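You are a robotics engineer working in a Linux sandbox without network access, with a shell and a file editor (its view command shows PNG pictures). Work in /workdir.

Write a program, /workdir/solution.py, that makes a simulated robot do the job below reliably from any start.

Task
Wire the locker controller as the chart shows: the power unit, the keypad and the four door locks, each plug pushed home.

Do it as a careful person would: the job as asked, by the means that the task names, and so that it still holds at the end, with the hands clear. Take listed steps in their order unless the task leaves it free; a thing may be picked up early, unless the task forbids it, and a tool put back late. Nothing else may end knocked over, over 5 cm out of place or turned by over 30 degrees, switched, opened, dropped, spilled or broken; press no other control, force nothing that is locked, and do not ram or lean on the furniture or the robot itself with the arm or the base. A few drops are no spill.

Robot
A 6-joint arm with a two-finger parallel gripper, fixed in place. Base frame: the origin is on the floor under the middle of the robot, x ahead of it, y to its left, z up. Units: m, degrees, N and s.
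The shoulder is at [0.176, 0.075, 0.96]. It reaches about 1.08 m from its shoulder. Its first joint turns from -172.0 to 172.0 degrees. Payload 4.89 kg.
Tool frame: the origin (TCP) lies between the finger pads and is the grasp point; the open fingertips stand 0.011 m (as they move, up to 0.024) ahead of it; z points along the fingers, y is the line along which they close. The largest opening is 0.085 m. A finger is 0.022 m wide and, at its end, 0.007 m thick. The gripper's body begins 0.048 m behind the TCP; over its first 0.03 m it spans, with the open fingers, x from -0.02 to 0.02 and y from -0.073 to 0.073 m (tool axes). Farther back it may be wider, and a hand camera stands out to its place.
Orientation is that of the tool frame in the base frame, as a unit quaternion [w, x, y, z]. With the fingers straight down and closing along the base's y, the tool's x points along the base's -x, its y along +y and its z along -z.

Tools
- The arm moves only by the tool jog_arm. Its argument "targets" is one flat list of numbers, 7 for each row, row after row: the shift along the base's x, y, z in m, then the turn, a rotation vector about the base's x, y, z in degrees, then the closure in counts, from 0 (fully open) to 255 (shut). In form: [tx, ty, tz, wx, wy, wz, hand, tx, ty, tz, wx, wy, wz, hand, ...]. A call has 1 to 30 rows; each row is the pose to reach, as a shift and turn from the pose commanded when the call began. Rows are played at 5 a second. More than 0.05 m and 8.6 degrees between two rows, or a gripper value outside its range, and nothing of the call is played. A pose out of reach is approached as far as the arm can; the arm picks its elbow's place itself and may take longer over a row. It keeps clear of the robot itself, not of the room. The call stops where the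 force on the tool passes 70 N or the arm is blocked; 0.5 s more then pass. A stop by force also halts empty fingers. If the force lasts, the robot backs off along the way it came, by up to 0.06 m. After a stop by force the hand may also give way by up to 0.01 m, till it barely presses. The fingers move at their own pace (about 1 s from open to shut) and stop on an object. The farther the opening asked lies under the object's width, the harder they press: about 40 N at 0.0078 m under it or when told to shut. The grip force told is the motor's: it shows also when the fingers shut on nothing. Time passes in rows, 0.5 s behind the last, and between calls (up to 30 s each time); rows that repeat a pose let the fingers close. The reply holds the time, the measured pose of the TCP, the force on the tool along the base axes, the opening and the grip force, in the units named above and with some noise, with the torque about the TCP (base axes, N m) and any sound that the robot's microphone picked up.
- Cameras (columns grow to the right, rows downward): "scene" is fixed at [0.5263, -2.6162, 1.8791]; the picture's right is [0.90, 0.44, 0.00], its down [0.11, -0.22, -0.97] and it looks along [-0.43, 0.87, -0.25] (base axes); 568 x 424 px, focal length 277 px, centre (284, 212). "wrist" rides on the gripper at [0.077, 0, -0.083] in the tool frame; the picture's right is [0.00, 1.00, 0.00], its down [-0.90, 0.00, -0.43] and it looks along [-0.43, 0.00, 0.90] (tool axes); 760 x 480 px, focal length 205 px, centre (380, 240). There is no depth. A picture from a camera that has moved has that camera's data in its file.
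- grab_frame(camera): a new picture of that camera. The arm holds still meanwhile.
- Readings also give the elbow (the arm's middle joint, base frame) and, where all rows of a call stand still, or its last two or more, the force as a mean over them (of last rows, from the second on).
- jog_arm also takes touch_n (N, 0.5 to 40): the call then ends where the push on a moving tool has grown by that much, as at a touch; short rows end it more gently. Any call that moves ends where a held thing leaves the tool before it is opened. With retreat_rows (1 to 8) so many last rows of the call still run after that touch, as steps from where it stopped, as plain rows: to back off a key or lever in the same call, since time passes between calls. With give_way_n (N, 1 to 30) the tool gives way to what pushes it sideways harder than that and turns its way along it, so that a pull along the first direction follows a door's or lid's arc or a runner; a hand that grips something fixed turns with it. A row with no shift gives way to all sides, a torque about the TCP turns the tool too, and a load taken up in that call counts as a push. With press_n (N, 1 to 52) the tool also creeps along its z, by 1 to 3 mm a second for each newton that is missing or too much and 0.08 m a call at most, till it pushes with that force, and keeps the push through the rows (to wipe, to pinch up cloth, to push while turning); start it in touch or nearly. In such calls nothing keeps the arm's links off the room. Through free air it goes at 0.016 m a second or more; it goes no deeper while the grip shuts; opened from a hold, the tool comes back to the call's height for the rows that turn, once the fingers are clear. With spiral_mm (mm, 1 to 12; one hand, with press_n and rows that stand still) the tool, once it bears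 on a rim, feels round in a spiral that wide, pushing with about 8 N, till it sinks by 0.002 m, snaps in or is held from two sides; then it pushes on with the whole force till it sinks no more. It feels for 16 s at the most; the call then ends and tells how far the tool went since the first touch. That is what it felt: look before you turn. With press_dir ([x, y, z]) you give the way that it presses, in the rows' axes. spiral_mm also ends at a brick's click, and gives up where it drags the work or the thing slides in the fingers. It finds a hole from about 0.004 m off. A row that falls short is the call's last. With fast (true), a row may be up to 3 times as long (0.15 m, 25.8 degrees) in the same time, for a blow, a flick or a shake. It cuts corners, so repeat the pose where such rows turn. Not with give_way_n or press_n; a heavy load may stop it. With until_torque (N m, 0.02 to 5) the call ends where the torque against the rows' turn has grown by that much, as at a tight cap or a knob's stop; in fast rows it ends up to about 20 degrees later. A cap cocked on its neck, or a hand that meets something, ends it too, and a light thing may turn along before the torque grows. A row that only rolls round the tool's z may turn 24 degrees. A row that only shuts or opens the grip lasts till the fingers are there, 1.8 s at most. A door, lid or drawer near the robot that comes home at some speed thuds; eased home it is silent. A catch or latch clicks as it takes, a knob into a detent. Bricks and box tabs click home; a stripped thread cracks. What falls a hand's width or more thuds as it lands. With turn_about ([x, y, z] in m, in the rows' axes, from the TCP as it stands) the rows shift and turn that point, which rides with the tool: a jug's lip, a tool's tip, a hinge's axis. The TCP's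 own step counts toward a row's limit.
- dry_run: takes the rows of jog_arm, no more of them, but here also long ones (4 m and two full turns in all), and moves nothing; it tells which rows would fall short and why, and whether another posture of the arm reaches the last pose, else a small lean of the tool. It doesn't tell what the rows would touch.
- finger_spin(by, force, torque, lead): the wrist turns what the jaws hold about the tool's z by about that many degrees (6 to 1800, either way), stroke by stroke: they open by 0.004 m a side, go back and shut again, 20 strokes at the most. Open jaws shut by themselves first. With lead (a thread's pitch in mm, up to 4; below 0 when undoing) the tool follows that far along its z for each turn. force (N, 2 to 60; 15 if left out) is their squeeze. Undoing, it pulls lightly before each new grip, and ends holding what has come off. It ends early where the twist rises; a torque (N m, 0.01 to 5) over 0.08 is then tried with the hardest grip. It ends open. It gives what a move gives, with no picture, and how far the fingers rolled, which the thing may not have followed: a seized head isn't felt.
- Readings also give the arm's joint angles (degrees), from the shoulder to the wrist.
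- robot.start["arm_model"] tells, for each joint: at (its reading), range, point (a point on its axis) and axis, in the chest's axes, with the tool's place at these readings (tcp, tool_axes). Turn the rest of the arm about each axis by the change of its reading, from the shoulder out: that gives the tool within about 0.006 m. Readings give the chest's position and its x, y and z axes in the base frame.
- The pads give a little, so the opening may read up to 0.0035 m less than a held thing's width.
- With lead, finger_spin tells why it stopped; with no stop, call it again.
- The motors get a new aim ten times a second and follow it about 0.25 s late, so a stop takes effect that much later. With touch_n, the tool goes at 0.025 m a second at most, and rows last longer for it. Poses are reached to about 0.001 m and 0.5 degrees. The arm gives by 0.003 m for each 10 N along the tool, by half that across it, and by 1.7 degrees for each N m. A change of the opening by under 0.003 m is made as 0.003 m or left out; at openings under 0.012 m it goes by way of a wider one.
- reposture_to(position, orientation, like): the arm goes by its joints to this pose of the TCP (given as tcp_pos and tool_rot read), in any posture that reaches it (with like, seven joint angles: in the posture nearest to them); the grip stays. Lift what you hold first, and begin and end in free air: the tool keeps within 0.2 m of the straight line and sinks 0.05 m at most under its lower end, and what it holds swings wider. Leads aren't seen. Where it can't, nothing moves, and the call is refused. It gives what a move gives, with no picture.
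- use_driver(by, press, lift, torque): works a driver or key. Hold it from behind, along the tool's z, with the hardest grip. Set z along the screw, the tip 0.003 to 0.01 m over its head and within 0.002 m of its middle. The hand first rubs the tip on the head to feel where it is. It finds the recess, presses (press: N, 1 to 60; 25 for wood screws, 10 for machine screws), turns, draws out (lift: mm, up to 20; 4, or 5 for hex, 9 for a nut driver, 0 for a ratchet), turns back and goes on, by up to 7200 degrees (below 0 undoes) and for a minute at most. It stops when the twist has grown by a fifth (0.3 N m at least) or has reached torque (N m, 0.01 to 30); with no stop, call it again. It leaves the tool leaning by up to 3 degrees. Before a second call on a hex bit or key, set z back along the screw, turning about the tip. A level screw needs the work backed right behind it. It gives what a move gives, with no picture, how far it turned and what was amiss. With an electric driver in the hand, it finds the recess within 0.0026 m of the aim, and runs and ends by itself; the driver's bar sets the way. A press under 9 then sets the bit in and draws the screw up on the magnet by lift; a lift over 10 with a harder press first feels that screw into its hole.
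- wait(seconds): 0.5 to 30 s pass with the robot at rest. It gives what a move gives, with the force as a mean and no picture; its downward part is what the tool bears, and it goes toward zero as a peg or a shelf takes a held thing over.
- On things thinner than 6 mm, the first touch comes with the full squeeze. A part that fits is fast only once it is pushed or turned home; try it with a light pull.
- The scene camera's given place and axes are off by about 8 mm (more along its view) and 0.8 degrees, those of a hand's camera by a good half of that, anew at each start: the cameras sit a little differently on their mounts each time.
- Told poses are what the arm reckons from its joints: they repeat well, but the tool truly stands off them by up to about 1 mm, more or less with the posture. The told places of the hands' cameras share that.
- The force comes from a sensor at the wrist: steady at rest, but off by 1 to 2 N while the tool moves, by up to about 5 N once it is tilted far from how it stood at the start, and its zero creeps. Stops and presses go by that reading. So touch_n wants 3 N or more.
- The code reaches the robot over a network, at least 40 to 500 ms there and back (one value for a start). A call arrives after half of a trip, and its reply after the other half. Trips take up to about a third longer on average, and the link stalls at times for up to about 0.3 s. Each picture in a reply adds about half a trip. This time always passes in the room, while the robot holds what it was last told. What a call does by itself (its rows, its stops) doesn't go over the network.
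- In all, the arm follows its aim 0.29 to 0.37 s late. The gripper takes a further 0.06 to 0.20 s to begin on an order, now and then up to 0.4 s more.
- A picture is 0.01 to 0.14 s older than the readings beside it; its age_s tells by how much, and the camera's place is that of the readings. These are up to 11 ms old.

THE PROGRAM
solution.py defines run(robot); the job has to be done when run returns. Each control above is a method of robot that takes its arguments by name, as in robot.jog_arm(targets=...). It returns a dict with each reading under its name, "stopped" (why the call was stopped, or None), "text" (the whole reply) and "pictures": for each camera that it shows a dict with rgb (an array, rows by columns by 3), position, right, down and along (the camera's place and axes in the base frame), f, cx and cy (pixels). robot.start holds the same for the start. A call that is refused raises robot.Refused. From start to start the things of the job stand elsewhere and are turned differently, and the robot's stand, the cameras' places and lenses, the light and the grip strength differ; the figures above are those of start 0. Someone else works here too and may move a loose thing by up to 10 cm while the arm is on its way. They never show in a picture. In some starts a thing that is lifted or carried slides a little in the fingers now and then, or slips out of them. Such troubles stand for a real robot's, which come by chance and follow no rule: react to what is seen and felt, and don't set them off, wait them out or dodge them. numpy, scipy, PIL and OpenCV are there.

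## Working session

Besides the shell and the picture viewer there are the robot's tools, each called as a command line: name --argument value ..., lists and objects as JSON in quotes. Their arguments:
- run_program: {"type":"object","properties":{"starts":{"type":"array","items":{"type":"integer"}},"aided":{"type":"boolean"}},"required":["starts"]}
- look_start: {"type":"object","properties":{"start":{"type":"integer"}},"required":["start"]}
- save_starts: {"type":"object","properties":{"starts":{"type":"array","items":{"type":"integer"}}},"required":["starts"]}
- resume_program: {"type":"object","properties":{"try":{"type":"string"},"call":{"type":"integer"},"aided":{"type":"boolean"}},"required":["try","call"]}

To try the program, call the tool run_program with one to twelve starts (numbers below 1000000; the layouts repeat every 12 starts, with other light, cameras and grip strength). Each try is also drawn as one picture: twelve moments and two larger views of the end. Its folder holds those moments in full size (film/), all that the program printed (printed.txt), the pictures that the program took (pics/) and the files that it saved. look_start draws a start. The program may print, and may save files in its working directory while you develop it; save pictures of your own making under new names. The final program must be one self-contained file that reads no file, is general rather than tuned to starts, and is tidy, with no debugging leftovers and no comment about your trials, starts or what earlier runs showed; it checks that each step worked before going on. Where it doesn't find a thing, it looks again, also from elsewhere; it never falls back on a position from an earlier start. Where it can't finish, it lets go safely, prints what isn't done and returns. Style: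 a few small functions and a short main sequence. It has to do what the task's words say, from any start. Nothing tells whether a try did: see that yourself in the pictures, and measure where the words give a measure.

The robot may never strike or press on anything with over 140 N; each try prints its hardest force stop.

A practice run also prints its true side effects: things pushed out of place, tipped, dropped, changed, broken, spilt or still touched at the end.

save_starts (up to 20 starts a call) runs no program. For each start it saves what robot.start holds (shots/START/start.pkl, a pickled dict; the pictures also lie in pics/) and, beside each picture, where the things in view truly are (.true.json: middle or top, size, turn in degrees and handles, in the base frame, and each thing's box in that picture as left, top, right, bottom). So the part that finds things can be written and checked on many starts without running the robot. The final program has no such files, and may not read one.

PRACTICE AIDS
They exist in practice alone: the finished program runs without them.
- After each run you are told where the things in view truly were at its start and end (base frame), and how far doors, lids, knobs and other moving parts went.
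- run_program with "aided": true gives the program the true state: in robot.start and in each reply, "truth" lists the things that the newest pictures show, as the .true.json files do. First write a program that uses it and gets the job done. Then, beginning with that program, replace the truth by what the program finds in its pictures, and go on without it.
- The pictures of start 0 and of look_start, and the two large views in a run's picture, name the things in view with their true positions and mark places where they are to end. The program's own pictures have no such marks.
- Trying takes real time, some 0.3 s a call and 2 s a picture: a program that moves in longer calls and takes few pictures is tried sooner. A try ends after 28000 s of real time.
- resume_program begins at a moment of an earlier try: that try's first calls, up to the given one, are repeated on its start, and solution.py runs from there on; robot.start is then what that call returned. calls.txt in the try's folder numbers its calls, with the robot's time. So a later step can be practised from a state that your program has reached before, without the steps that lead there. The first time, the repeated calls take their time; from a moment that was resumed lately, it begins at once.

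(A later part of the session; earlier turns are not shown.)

run_program --starts '[600,601,602,603,604,605,606,607,608,609,610,611]'

```text
start 600: the program ran to its end; ended at 871 s after 423 calls; force stops 0; side effects: none; picture: runs/072_start600/film.png
truly, at the start (base frame, m): black lead middle [0.532, 0.328, 0.743]; black plug middle [0.406, 0.464, 0.747], turned 43.0 degrees; black plug middle [0.657, 0.19, 0.747], turned -137.0 degrees; white lead middle [0.9, -0.049, 0.743]; white plug middle [0.747, 0.056, 0.747], turned 55.0 degrees; red lead middle [0.49, 0.295, 0.743]; red plug middle [0.368, 0.438, 0.747], turned 43.0 degrees; red plug middle [0.624, 0.164, 0.747], turned -137.0 degrees; yellow lead middle [0.639, 0.191, 0.743]; yellow plug middle [0.483, 0.295, 0.747], turned 56.0 degrees; yellow plug middle [0.794, 0.085, 0.747], turned -124.0 degrees; green lead middle [0.755, -0.088, 0.745]; green plug middle [0.641, 0.061, 0.747], turned 34.0 degrees; green plug middle [0.852, -0.249, 0.747], turned -146.0 degrees; blue lead middle [0.85, -0.154, 0.743]; blue plug middle [0.704, -0.036, 0.747], turned 51.0 degrees
truly, at the end (base frame, m): black lead middle [0.584, 0.291, 0.762]; black plug middle [0.725, 0.23, 0.772], turned -46.0 degrees; white lead middle [0.926, -0.057, 0.761]; white plug middle [0.867, 0.088, 0.772], turned -44.0 degrees; white plug middle [1.071, -0.116, 0.772], turned -46.0 degrees; red lead middle [0.636, 0.21, 0.759]; red plug middle [0.783, 0.175, 0.772], turned -46.0 degrees; yellow lead middle [0.695, 0.148, 0.756]; yellow plug middle [0.84, 0.118, 0.772], turned -45.0 degrees; green lead middle [0.784, 0.058, 0.759]; green plug middle [0.755, 0.203, 0.772], turned -44.0 degrees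; green plug middle [0.928, 0.03, 0.772], turned -45.0 degrees; blue lead middle [0.845, 0.001, 0.76]; blue plug middle [0.812, 0.146, 0.772], turned -44.0 degrees; blue plug middle [0.991, -0.034, 0.772], turned -46.0 degrees; wiring chart middle [1.027, 0.341, 0.873], turned -36.0 degrees
All twelve plugs are home.

start 601: the program ran to its end; ended at 1033 s after 493 calls; force stops 0; side effects: none; picture: runs/072_start601/film.png
truly, at the start (base frame, m): black lead middle [0.568, 0.297, 0.743]; black plug middle [0.422, 0.412, 0.747], turned 51.0 degrees; black plug middle [0.712, 0.18, 0.747], turned -129.0 degrees; white lead middle [0.89, -0.011, 0.743]; white plug middle [0.787, 0.143, 0.747], turned 33.0 degrees; white plug middle [0.991, -0.167, 0.747], turned -147.0 degrees; red lead middle [0.484, 0.278, 0.743]; red plug middle [0.361, 0.421, 0.747], turned 41.0 degrees; red plug middle [0.605, 0.135, 0.747], turned -139.0 degrees; yellow lead middle [0.491, 0.154, 0.743]; yellow plug middle [0.361, 0.289, 0.747], turned 44.0 degrees; yellow plug middle [0.62, 0.018, 0.747], turned -136.0 degrees; green lead middle [0.876, -0.078, 0.743]; green plug middle [0.771, 0.077, 0.747], turned 34.0 degrees; green plug middle [0.979, -0.235, 0.747], turned -146.0 degrees; blue lead middle [0.903, -0.168, 0.743]
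truly, at the end (base frame, m): black lead middle [0.58, 0.29, 0.76]; black plug middle [0.725, 0.23, 0.772], turned -46.0 degrees; white lead middle [0.926, -0.057, 0.761]; white plug middle [0.867, 0.088, 0.772], turned -44.0 degrees; white plug middle [1.071, -0.116, 0.772], turned -46.0 degrees; red lead middle [0.638, 0.21, 0.756]; red plug middle [0.783, 0.175, 0.772], turned -45.0 degrees; yellow lead middle [0.695, 0.147, 0.758]; yellow plug middle [0.84, 0.118, 0.772], turned -45.0 degrees; green lead middle [0.785, 0.059, 0.756]; green plug middle [0.755, 0.203, 0.772], turned -45.0 degrees; green plug middle [0.928, 0.03, 0.772], turned -45.0 degrees; blue lead middle [0.846, 0.0, 0.756]; blue plug middle [0.812, 0.146, 0.772], turned -44.0 degrees; blue plug middle [0.992, -0.034, 0.772], turned -45.0 degrees; wiring chart middle [1.024, 0.304, 0.873], turned -43.0 degrees
All twelve plugs are home.

start 602: the program ran to its end; ended at 831 s after 392 calls; force stops 0; side effects: none; picture: runs/072_start602/film.png
truly, at the start (base frame, m): black lead middle [0.645, 0.34, 0.743]; black plug middle [0.52, 0.477, 0.747], turned 42.0 degrees; black plug middle [0.768, 0.201, 0.747], turned -138.0 degrees; white lead middle [0.925, -0.021, 0.743]; white plug middle [0.783, 0.098, 0.747], turned 50.0 degrees; white plug middle [1.066, -0.141, 0.747], turned -130.0 degrees; red lead middle [0.513, 0.277, 0.743]; red plug middle [0.377, 0.407, 0.747], turned 46.0 degrees; red plug middle [0.647, 0.147, 0.747], turned -134.0 degrees; yellow lead middle [0.422, 0.33, 0.743]; yellow plug middle [0.301, 0.474, 0.747], turned 43.0 degrees; yellow plug middle [0.558, 0.2, 0.747], turned -137.0 degrees; green lead middle [0.814, 0.013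, 0.743]; green plug middle [0.704, 0.166, 0.747], turned 40.0 degrees; blue plug middle [0.746, 0.021, 0.747], turned 46.0 degrees
truly, at the end (base frame, m): black lead middle [0.58, 0.36, 0.761]; black plug middle [0.725, 0.301, 0.772], turned -45.0 degrees; white lead middle [0.926, 0.014, 0.761]; white plug middle [0.867, 0.159, 0.772], turned -45.0 degrees; white plug middle [1.071, -0.046, 0.772], turned -46.0 degrees; red lead middle [0.696, 0.218, 0.757]; red plug middle [0.84, 0.189, 0.772], turned -45.0 degrees; yellow lead middle [0.637, 0.28, 0.759]; yellow plug middle [0.783, 0.246, 0.772], turned -45.0 degrees; green lead middle [0.782, 0.127, 0.755]; green plug middle [0.755, 0.274, 0.772], turned -45.0 degrees; green plug middle [0.928, 0.101, 0.772], turned -46.0 degrees; blue lead middle [0.845, 0.072, 0.76]; blue plug middle [0.811, 0.217, 0.772], turned -45.0 degrees; blue plug middle [0.992, 0.037, 0.772], turned -45.0 degrees; wiring chart middle [1.058, 0.383, 0.873], turned -39.0 degrees
All twelve plugs are home.

start 603: the program ran to its end; ended at 980 s after 445 calls; force stops 0; side effects: none; picture: runs/072_start603/film.png
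truly, at the start (base frame, m): black lead middle [0.607, 0.348, 0.743]; black plug middle [0.498, 0.497, 0.747], turned 36.0 degrees; black plug middle [0.715, 0.196, 0.747], turned -144.0 degrees; white lead middle [0.858, 0.116, 0.743]; white plug middle [0.728, 0.248, 0.747], turned 44.0 degrees; red lead middle [0.536, 0.273, 0.743]; red plug middle [0.426, 0.425, 0.747], turned 35.0 degrees; red plug middle [0.643, 0.119, 0.747], turned -145.0 degrees; yellow lead middle [0.465, 0.325, 0.743]; yellow plug middle [0.373, 0.488, 0.747], turned 31.0 degrees; yellow plug middle [0.566, 0.167, 0.747], turned -149.0 degrees; green lead middle [0.908, -0.033, 0.743]; blue lead middle [0.883, -0.107, 0.743]
truly, at the end (base frame, m): black lead middle [0.58, 0.36, 0.76]; black plug middle [0.725, 0.301, 0.772], turned -45.0 degrees; white lead middle [0.926, 0.014, 0.759]; white plug middle [0.867, 0.159, 0.772], turned -44.0 degrees; white plug middle [1.071, -0.046, 0.772], turned -46.0 degrees; red lead middle [0.695, 0.218, 0.758]; red plug middle [0.84, 0.189, 0.772], turned -46.0 degrees; yellow lead middle [0.637, 0.28, 0.757]; yellow plug middle [0.783, 0.246, 0.772], turned -45.0 degrees; green lead middle [0.785, 0.129, 0.755]; green plug middle [0.755, 0.274, 0.772], turned -45.0 degrees; green plug middle [0.928, 0.101, 0.772], turned -45.0 degrees; blue lead middle [0.846, 0.073, 0.756]; blue plug middle [0.812, 0.217, 0.772], turned -45.0 degrees; blue plug middle [0.992, 0.037, 0.772], turned -46.0 degrees
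All twelve plugs are home.

start 604: the program ran to its end; ended at 987 s after 438 calls; force stops 0; side effects: none; picture: runs/072_start604/film.png
truly, at the start (base frame, m): black lead middle [0.603, 0.325, 0.743]; black plug middle [0.467, 0.452, 0.747], turned 47.0 degrees; black plug middle [0.737, 0.197, 0.747], turned -133.0 degrees; white lead middle [0.917, -0.001, 0.743]; white plug middle [0.781, 0.126, 0.747], turned 46.0 degrees; white plug middle [1.051, -0.13, 0.747], turned -134.0 degrees; red lead middle [0.561, 0.221, 0.743]; red plug middle [0.399, 0.317, 0.747], turned 59.0 degrees; red plug middle [0.72, 0.123, 0.747], turned -121.0 degrees; yellow lead middle [0.406, 0.292, 0.743]; yellow plug middle [0.519, 0.142, 0.747], turned -145.0 degrees; green lead middle [0.806, 0.059, 0.743]; green plug middle [0.663, 0.18, 0.747], turned 50.0 degrees; green plug middle [0.949, -0.062, 0.747], turned -128.0 degrees; blue lead middle [0.883, -0.155, 0.743]; blue plug middle [0.733, -0.042, 0.747], turned 53.0 degrees
truly, at the end (base frame, m): white lead middle [0.891, -0.022, 0.761]; white plug middle [0.831, 0.124, 0.772], turned -44.0 degrees; white plug middle [1.036, -0.081, 0.772], turned -46.0 degrees; red lead middle [0.66, 0.183, 0.756]; red plug middle [0.804, 0.154, 0.772], turned -46.0 degrees; yellow lead middle [0.601, 0.245, 0.759]; yellow plug middle [0.748, 0.21, 0.772], turned -45.0 degrees; green lead middle [0.749, 0.094, 0.755]; green plug middle [0.72, 0.238, 0.772], turned -45.0 degrees; green plug middle [0.893, 0.065, 0.772], turned -45.0 degrees; blue lead middle [0.81, 0.036, 0.76]; blue plug middle [0.776, 0.182, 0.772], turned -45.0 degrees; blue plug middle [0.956, 0.002, 0.772], turned -46.0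 degrees
All twelve plugs are home.

start 605: the program ran to its end; ended at 843 s after 401 calls; force stops 0; side effects: none; picture: runs/072_start605/film.png
truly, at the start (base frame, m): black lead middle [0.577, 0.275, 0.743]; black plug middle [0.434, 0.392, 0.747], turned 50.0 degrees; black plug middle [0.72, 0.155, 0.747], turned -130.0 degrees; white lead middle [0.784, 0.062, 0.743]; white plug middle [0.63, 0.16, 0.747], turned 62.0 degrees; white plug middle [0.934, -0.045, 0.747], turned -125.0 degrees; red lead middle [0.418, 0.283, 0.743]; red plug middle [0.279, 0.41, 0.747], turned 47.0 degrees; red plug middle [0.555, 0.156, 0.747], turned -133.0 degrees; yellow lead middle [0.393, 0.217, 0.743]; yellow plug middle [0.267, 0.356, 0.747], turned 42.0 degrees; yellow plug middle [0.517, 0.077, 0.747], turned -138.0 degrees; green lead middle [0.857, -0.027, 0.743]; green plug middle [0.7, 0.067, 0.747], turned 65.0 degrees; green plug middle [1.012, -0.128, 0.747], turned -122.0 degrees; blue lead middle [0.663, -0.018, 0.743]
truly, at the end (base frame, m): white lead middle [0.856, 0.014, 0.76]; white plug middle [0.796, 0.16, 0.772], turned -45.0 degrees; white plug middle [1.001, -0.046, 0.772], turned -46.0 degrees; red plug middle [0.712, 0.246, 0.772], turned -45.0 degrees; yellow lead middle [0.624, 0.217, 0.759]; yellow plug middle [0.769, 0.189, 0.772], turned -45.0 degrees; green lead middle [0.776, 0.072, 0.756]; green plug middle [0.741, 0.217, 0.772], turned -44.0 degrees; green plug middle [0.921, 0.037, 0.772], turned -46.0 degrees; blue lead middle [0.713, 0.13, 0.757]; blue plug middle [0.857, 0.101, 0.772], turned -45.0 degrees
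All twelve plugs are home.

start 606: the program ran to its end; ended at 779 s after 388 calls; force stops 0; side effects: none; picture: runs/072_start606/film.png
truly, at the start (base frame, m): black lead middle [0.554, 0.382, 0.743]; black plug middle [0.402, 0.488, 0.747], turned 55.0 degrees; black plug middle [0.705, 0.274, 0.747], turned -125.0 degrees; white lead middle [0.785, 0.089, 0.743]; white plug middle [0.669, 0.233, 0.747], turned 38.0 degrees; white plug middle [0.899, -0.057, 0.747], turned -142.0 degrees; red lead middle [0.474, 0.288, 0.743]; red plug middle [0.337, 0.416, 0.747], turned 47.0 degrees; red plug middle [0.609, 0.158, 0.747], turned -133.0 degrees; yellow lead middle [0.394, 0.293, 0.743]; yellow plug middle [0.524, 0.158, 0.747], turned -136.0 degrees; green lead middle [0.77, 0.043, 0.743]; green plug middle [0.651, 0.188, 0.747], turned 39.0 degrees; green plug middle [0.886, -0.104, 0.747], turned -141.0 degrees; blue lead middle [0.866, -0.059, 0.743]; blue plug middle [0.707, 0.04, 0.747], turned 58.0 degrees
truly, at the end (base frame, m): white lead middle [0.891, 0.049, 0.76]; white plug middle [0.831, 0.195, 0.772], turned -45.0 degrees; white plug middle [1.036, -0.01, 0.772], turned -46.0 degrees; red lead middle [0.66, 0.253, 0.756]; red plug middle [0.804, 0.224, 0.772], turned -46.0 degrees; yellow lead middle [0.602, 0.315, 0.759]; yellow plug middle [0.748, 0.281, 0.772], turned -45.0 degrees; green lead middle [0.749, 0.165, 0.755]; green plug middle [0.72, 0.309, 0.772], turned -44.0 degrees; green plug middle [0.893, 0.136, 0.772], turned -45.0 degrees; blue lead middle [0.81, 0.107, 0.759]; blue plug middle [0.776, 0.253, 0.772], turned -45.0 degrees; blue plug middle [0.956, 0.072, 0.772], turned -46.0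 degrees
All twelve plugs are home.

start 607: the program ran to its end; ended at 826 s after 394 calls; force stops 0; side effects: none; picture: runs/072_start607/film.png
truly, at the start (base frame, m): black lead middle [0.544, 0.385, 0.743]; black plug middle [0.428, 0.529, 0.747], turned 38.0 degrees; black plug middle [0.66, 0.242, 0.747], turned -143.0 degrees; red lead middle [0.532, 0.27, 0.743]; red plug middle [0.381, 0.383, 0.747], turned 53.0 degrees; red plug middle [0.68, 0.156, 0.747], turned -127.0 degrees; yellow lead middle [0.466, 0.391, 0.744]; yellow plug middle [0.3, 0.477, 0.747], turned 62.0 degrees; green lead middle [0.868, -0.013, 0.744]; green plug middle [0.74, 0.121, 0.747], turned 43.0 degrees; blue plug middle [0.995, -0.207, 0.747], turned -152.0 degrees
truly, at the end (base frame, m): black lead middle [0.58, 0.361, 0.759]; black plug middle [0.725, 0.301, 0.772], turned -45.0 degrees; white lead middle [0.929, 0.015, 0.755]; white plug middle [0.867, 0.159, 0.772], turned -45.0 degrees; white plug middle [1.072, -0.046, 0.772], turned -45.0 degrees; red lead middle [0.696, 0.217, 0.758]; red plug middle [0.84, 0.189, 0.772], turned -45.0 degrees; yellow lead middle [0.638, 0.281, 0.756]; yellow plug middle [0.783, 0.246, 0.772], turned -45.0 degrees; green lead middle [0.784, 0.129, 0.757]; green plug middle [0.755, 0.274, 0.772], turned -44.0 degrees; green plug middle [0.928, 0.101, 0.772], turned -46.0 degrees; blue lead middle [0.846, 0.072, 0.756]; blue plug middle [0.811, 0.217, 0.772], turned -45.0 degrees; blue plug middle [0.992, 0.037, 0.772], turned -45.0 degrees; wiring chart middle [1.015, 0.388, 0.873], turned -47.0 degrees
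All twelve plugs are home.

start 608: the program ran to its end; ended at 996 s after 477 calls; force stops 0; side effects: none; picture: runs/072_start608/film.png
truly, at the start (base frame, m): black lead middle [0.819, -0.228, 0.743]; black plug middle [0.942, -0.089, 0.747], turned -42.0 degrees; black plug middle [0.695, -0.366, 0.747], turned 138.0 degrees; white lead middle [0.411, -0.606, 0.743]; white plug middle [0.568, -0.507, 0.747], turned -58.0 degrees; white plug middle [0.253, -0.702, 0.747], turned 122.0 degrees; red lead middle [0.72, -0.297, 0.743]; red plug middle [0.846, -0.158, 0.747], turned -42.0 degrees; red plug middle [0.592, -0.435, 0.747], turned 138.0 degrees; yellow lead middle [0.734, -0.114, 0.743]; yellow plug middle [0.596, -0.24, 0.747], turned 133.0 degrees; green lead middle [0.39, -0.474, 0.744]; green plug middle [0.477, -0.307, 0.747], turned -25.0 degrees; green plug middle [0.272, -0.617, 0.747], turned 133.0 degrees; blue lead middle [0.373, -0.436, 0.743]; blue plug middle [0.538, -0.347, 0.747], turned -60.0 degrees
truly, at the end (base frame, m): white lead middle [0.403, -0.609, 0.76]; white plug middle [0.548, -0.548, 0.772], turned -135.0 degrees; white plug middle [0.343, -0.753, 0.772], turned -135.0 degrees; red lead middle [0.607, -0.378, 0.756]; red plug middle [0.578, -0.522, 0.772], turned -135.0 degrees; green lead middle [0.461, -0.528, 0.757]; green plug middle [0.606, -0.493, 0.772], turned -135.0 degrees; green plug middle [0.426, -0.674, 0.772], turned -135.0 degrees; blue lead middle [0.518, -0.465, 0.757]; blue plug middle [0.49, -0.61, 0.772], turned -135.0 degrees; wiring chart middle [0.779, -0.718, 0.873], turned -147.0 degrees
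All twelve plugs are home.

start 609: the program ran to its end; ended at 808 s after 410 calls; force stops 0; side effects: none; picture: runs/072_start609/film.png
truly, at the start (base frame, m): black lead middle [0.542, 0.259, 0.744]; black plug middle [0.398, 0.375, 0.747], turned 51.0 degrees; white lead middle [0.879, -0.041, 0.745]; white plug middle [0.726, 0.072, 0.747], turned 49.0 degrees; white plug middle [1.006, -0.171, 0.747], turned -131.0 degrees; red lead middle [0.582, 0.206, 0.743]; red plug middle [0.487, 0.368, 0.747], turned 30.0 degrees; red plug middle [0.674, 0.044, 0.747], turned -150.0 degrees; yellow lead middle [0.444, 0.239, 0.743]; yellow plug middle [0.295, 0.353, 0.747], turned 52.0 degrees; yellow plug middle [0.592, 0.124, 0.747], turned -128.0 degrees; green lead middle [0.886, -0.132, 0.743]; green plug middle [0.802, 0.035, 0.747], turned 26.0 degrees; green plug middle [0.968, -0.301, 0.747], turned -154.0 degrees; blue lead middle [0.771, -0.098, 0.743]; blue plug middle [0.622, 0.015, 0.747], turned 53.0 degrees
truly, at the end (base frame, m): black plug middle [0.69, 0.195, 0.772], turned -46.0 degrees; white lead middle [0.889, -0.092, 0.76]; white plug middle [0.831, 0.053, 0.772], turned -45.0 degrees; white plug middle [1.036, -0.152, 0.772], turned -46.0 degrees; red lead middle [0.661, 0.112, 0.755]; red plug middle [0.804, 0.083, 0.772], turned -45.0 degrees; yellow lead middle [0.601, 0.175, 0.759]; yellow plug middle [0.748, 0.14, 0.772], turned -45.0 degrees; green lead middle [0.814, -0.034, 0.755]; green plug middle [0.776, 0.111, 0.772], turned -45.0 degrees; green plug middle [0.956, -0.069, 0.772], turned -45.0 degrees; blue lead middle [0.748, 0.023, 0.76]; blue plug middle [0.72, 0.168, 0.772], turned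 -45.0 degrees; blue plug middle [0.893, -0.005, 0.772], turned -45.0 degrees
All twelve plugs are home.

start 610: the program ran to its end; ended at 849 s after 409 calls; force stops 0; side effects: none; picture: runs/072_start610/film.png
truly, at the start (base frame, m): black lead middle [0.549, 0.37, 0.743]; black plug middle [0.677, 0.235, 0.747], turned -136.0 degrees; white lead middle [0.842, -0.005, 0.743]; white plug middle [0.722, 0.135, 0.747], turned 40.0 degrees; white plug middle [0.962, -0.147, 0.747], turned -140.0 degrees; red lead middle [0.492, 0.305, 0.743]; red plug middle [0.623, 0.172, 0.747], turned -135.0 degrees; yellow lead middle [0.401, 0.214, 0.743]; yellow plug middle [0.528, 0.077, 0.747], turned -137.0 degrees; green lead middle [0.908, -0.089, 0.745]; green plug middle [0.736, -0.008, 0.747], turned 57.0 degrees; green plug middle [1.051, -0.211, 0.747], turned -123.0 degrees; blue lead middle [0.816, -0.072, 0.743]; blue plug middle [0.707, 0.08, 0.747], turned 35.0 degrees; blue plug middle [0.924, -0.226, 0.747], turned -145.0 degrees
truly, at the end (base frame, m): black plug middle [0.69, 0.266, 0.772], turned -45.0 degrees; white lead middle [0.892, -0.021, 0.758]; white plug middle [0.831, 0.124, 0.772], turned -44.0 degrees; white plug middle [1.036, -0.081, 0.772], turned -46.0 degrees; red lead middle [0.603, 0.245, 0.756]; red plug middle [0.747, 0.21, 0.772], turned -45.0 degrees; yellow lead middle [0.66, 0.181, 0.759]; yellow plug middle [0.804, 0.154, 0.772], turned -45.0 degrees; green lead middle [0.814, 0.036, 0.754]; green plug middle [0.776, 0.182, 0.772], turned -45.0 degrees; green plug middle [0.956, 0.001, 0.772], turned -45.0 degrees; blue lead middle [0.748, 0.095, 0.756]; blue plug middle [0.72,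 0.238, 0.772], turned -45.0 degrees; blue plug middle [0.893, 0.065, 0.772], turned -45.0 degrees
All twelve plugs are home.

start 611: the program ran to its end; ended at 819 s after 387 calls; force stops 0; side effects: none; picture: runs/072_start611/film.png
truly, at the start (base frame, m): black lead middle [0.602, 0.292, 0.743]; black plug middle [0.466, 0.419, 0.747], turned 47.0 degrees; black plug middle [0.737, 0.165, 0.747], turned -133.0 degrees; white lead middle [0.79, 0.043, 0.743]; white plug middle [0.651, 0.165, 0.747], turned 48.0 degrees; white plug middle [0.928, -0.081, 0.747], turned -132.0 degrees; red lead middle [0.427, 0.344, 0.743]; red plug middle [0.526, 0.186, 0.747], turned -148.0 degrees; yellow lead middle [0.446, 0.148, 0.743]; yellow plug middle [0.316, 0.283, 0.747], turned 44.0 degrees; yellow plug middle [0.574, 0.011, 0.747], turned -136.0 degrees; green lead middle [0.909, -0.073, 0.743]; green plug middle [1.069, -0.171, 0.747], turned -123.0 degrees; blue lead middle [0.808, -0.145, 0.743]; blue plug middle [0.671, -0.016, 0.747], turned 46.0 degrees; blue plug middle [0.942, -0.276, 0.747], turned -134.0 degrees
truly, at the end (base frame, m): white lead middle [0.856, 0.014, 0.76]; white plug middle [0.796, 0.159, 0.772], turned -44.0 degrees; white plug middle [1.001, -0.046, 0.772], turned -45.0 degrees; red lead middle [0.567, 0.281, 0.756]; red plug middle [0.712, 0.246, 0.772], turned -45.0 degrees; yellow lead middle [0.624, 0.217, 0.759]; yellow plug middle [0.769, 0.189, 0.772], turned -45.0 degrees; green lead middle [0.776, 0.071, 0.756]; green plug middle [0.741, 0.217, 0.772], turned -45.0 degrees; green plug middle [0.921, 0.037, 0.772], turned -45.0 degrees; blue lead middle [0.713, 0.13, 0.757]; blue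 plug middle [0.684, 0.274, 0.772], turned -45.0 degrees; blue plug middle [0.857, 0.101, 0.772], turned -45.0 degrees; wiring chart middle [0.917, 0.376, 0.873], turned -53.0 degrees
All twelve plugs are home.
```

```bash
cd /workdir && cat verify.py verify4.py && python3 verify.py 072 && python3 verify4.py 072; ls -t pics | head
```

```text
import glob, sys, cv2, numpy as np
run = sys.argv[1]
dirs = sorted(glob.glob(f'runs/{run}_start*'))
rows = []
for d in dirs:
    P = sorted(glob.glob(d + '/pics/*_wrist.png'))
    chart = cv2.rotate(cv2.imread(P[3]), cv2.ROTATE_180)[200:480, 150:610]
    left = cv2.rotate(cv2.imread(P[-10]), cv2.ROTATE_180)[200:480, 30:730]
    right = cv2.rotate(cv2.imread(P[-3]), cv2.ROTATE_180)[200:480, 30:730]
    row = np.hstack([chart, left, right])
    cv2.putText(row, d[-3:], (4, 22), 0, 0.8, (0, 0, 255), 2)
    rows.append(row)
for k in range(0, len(rows), 4):
    cv2.imwrite(f'pics/verify_{run}_{k//4}.png', np.vstack(rows[k:k+4]))
import glob, json, sys, numpy as np
from solution import SOCKETS
names = list(SOCKETS); ys = np.array([v[0] for v in SOCKETS.values()])
lead = {'power unit': 'P', 'POWER': 'P', 'keypad': 'K', 'KEYS': 'K', 'lock 1': '1', 'B': '1', 'lock 2': '2', 'D': '2', 'lock 3': '3', 'A': '3', 'lock 4': '4', 'C': '4'}
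for d in sorted(glob.glob(f'runs/{sys.argv[1]}_start*')):
    J = sorted(glob.glob(d + '/pics/*_wrist.json'))
    C = [json.load(open(j)) for j in J]
    pos = np.array([c['position'] for c in C]); z = pos[:, 2] - 0.74
    last = max(k for k in range(len(z)) if z[k] > 0.28)
    end = [k for k in range(last, len(z)) if 0.186 < z[k] < 0.2]
    if len(end) < 13: print(d, 'unfinished'); continue
    side = np.array(C[end[1]]['right']); y = (pos - pos[end[1]]) @ side + 0.39
    first = next(k for k in range(15, len(z)) if z[k] > 0.28)
    seq, ev = [], []
    for k in range(first, end[0] + 1):
        if 0.186 < z[k] < 0.2 and z[k - 1] < 0.2:
            n = 'keypad' if np.linalg.norm(pos[k] - pos[end[-1]]) < 0.004 else names[np.argmin(abs(ys[:-1] - y[k]))]
            if seq and seq[-1] == n: ev.append('repush')
            else: seq.append(n)
        elif 0.22 < z[k] < 0.245: ev.append('drag')
        elif z[k] < 0.18 and z[k + 1] > 0.28: ev.append('failed@' + J[k][-14:-11])
    done = [lead[n] for i, n in enumerate(seq) if sum(lead[m] == lead[n] for m in seq[:i + 1]) == 2]
    print(d.split('start')[1], ''.join(lead[n] for n in seq), 'finished', ''.join(done), ev, 'end repush', len(end) - 13)
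600 KP2PK2114433 finished PK2143 ['drag'] end repush 0
601 PPKK34114322 finished PK1432 ['failed@061', 'failed@294', 'drag', 'drag'] end repush 0
602 PPKK33224141 finished PK3241 [] end repush 0
603 KPPK31244321 finished PK4321 ['failed@064', 'drag'] end repush 0
604 PK3PK2342141 finished PK3241 ['drag', 'drag'] end repush 0
605 4PKPK4113322 finished PK4132 [] end repush 0
606 KPPK43322141 finished PK3241 [] end repush 0
607 KPPK41323412 finished PK3412 [] end repush 0
608 P2PKK3241134 finished PK2134 ['failed@101', 'drag'] end repush 0
609 P4K2PK124133 finished PK2413 ['drag'] end repush 0
610 PPK4K1133242 finished PK1342 [] end repush 0
611 P4PKK1413322 finished PK4132 [] end repush 0
verify_072_2.png
verify_072_1.png
verify_072_0.png
m.png
m1.png
verify_057_2.png
verify_057_1.png
verify_057_0.png
verify_056_2.png
verify_056_1.png
```

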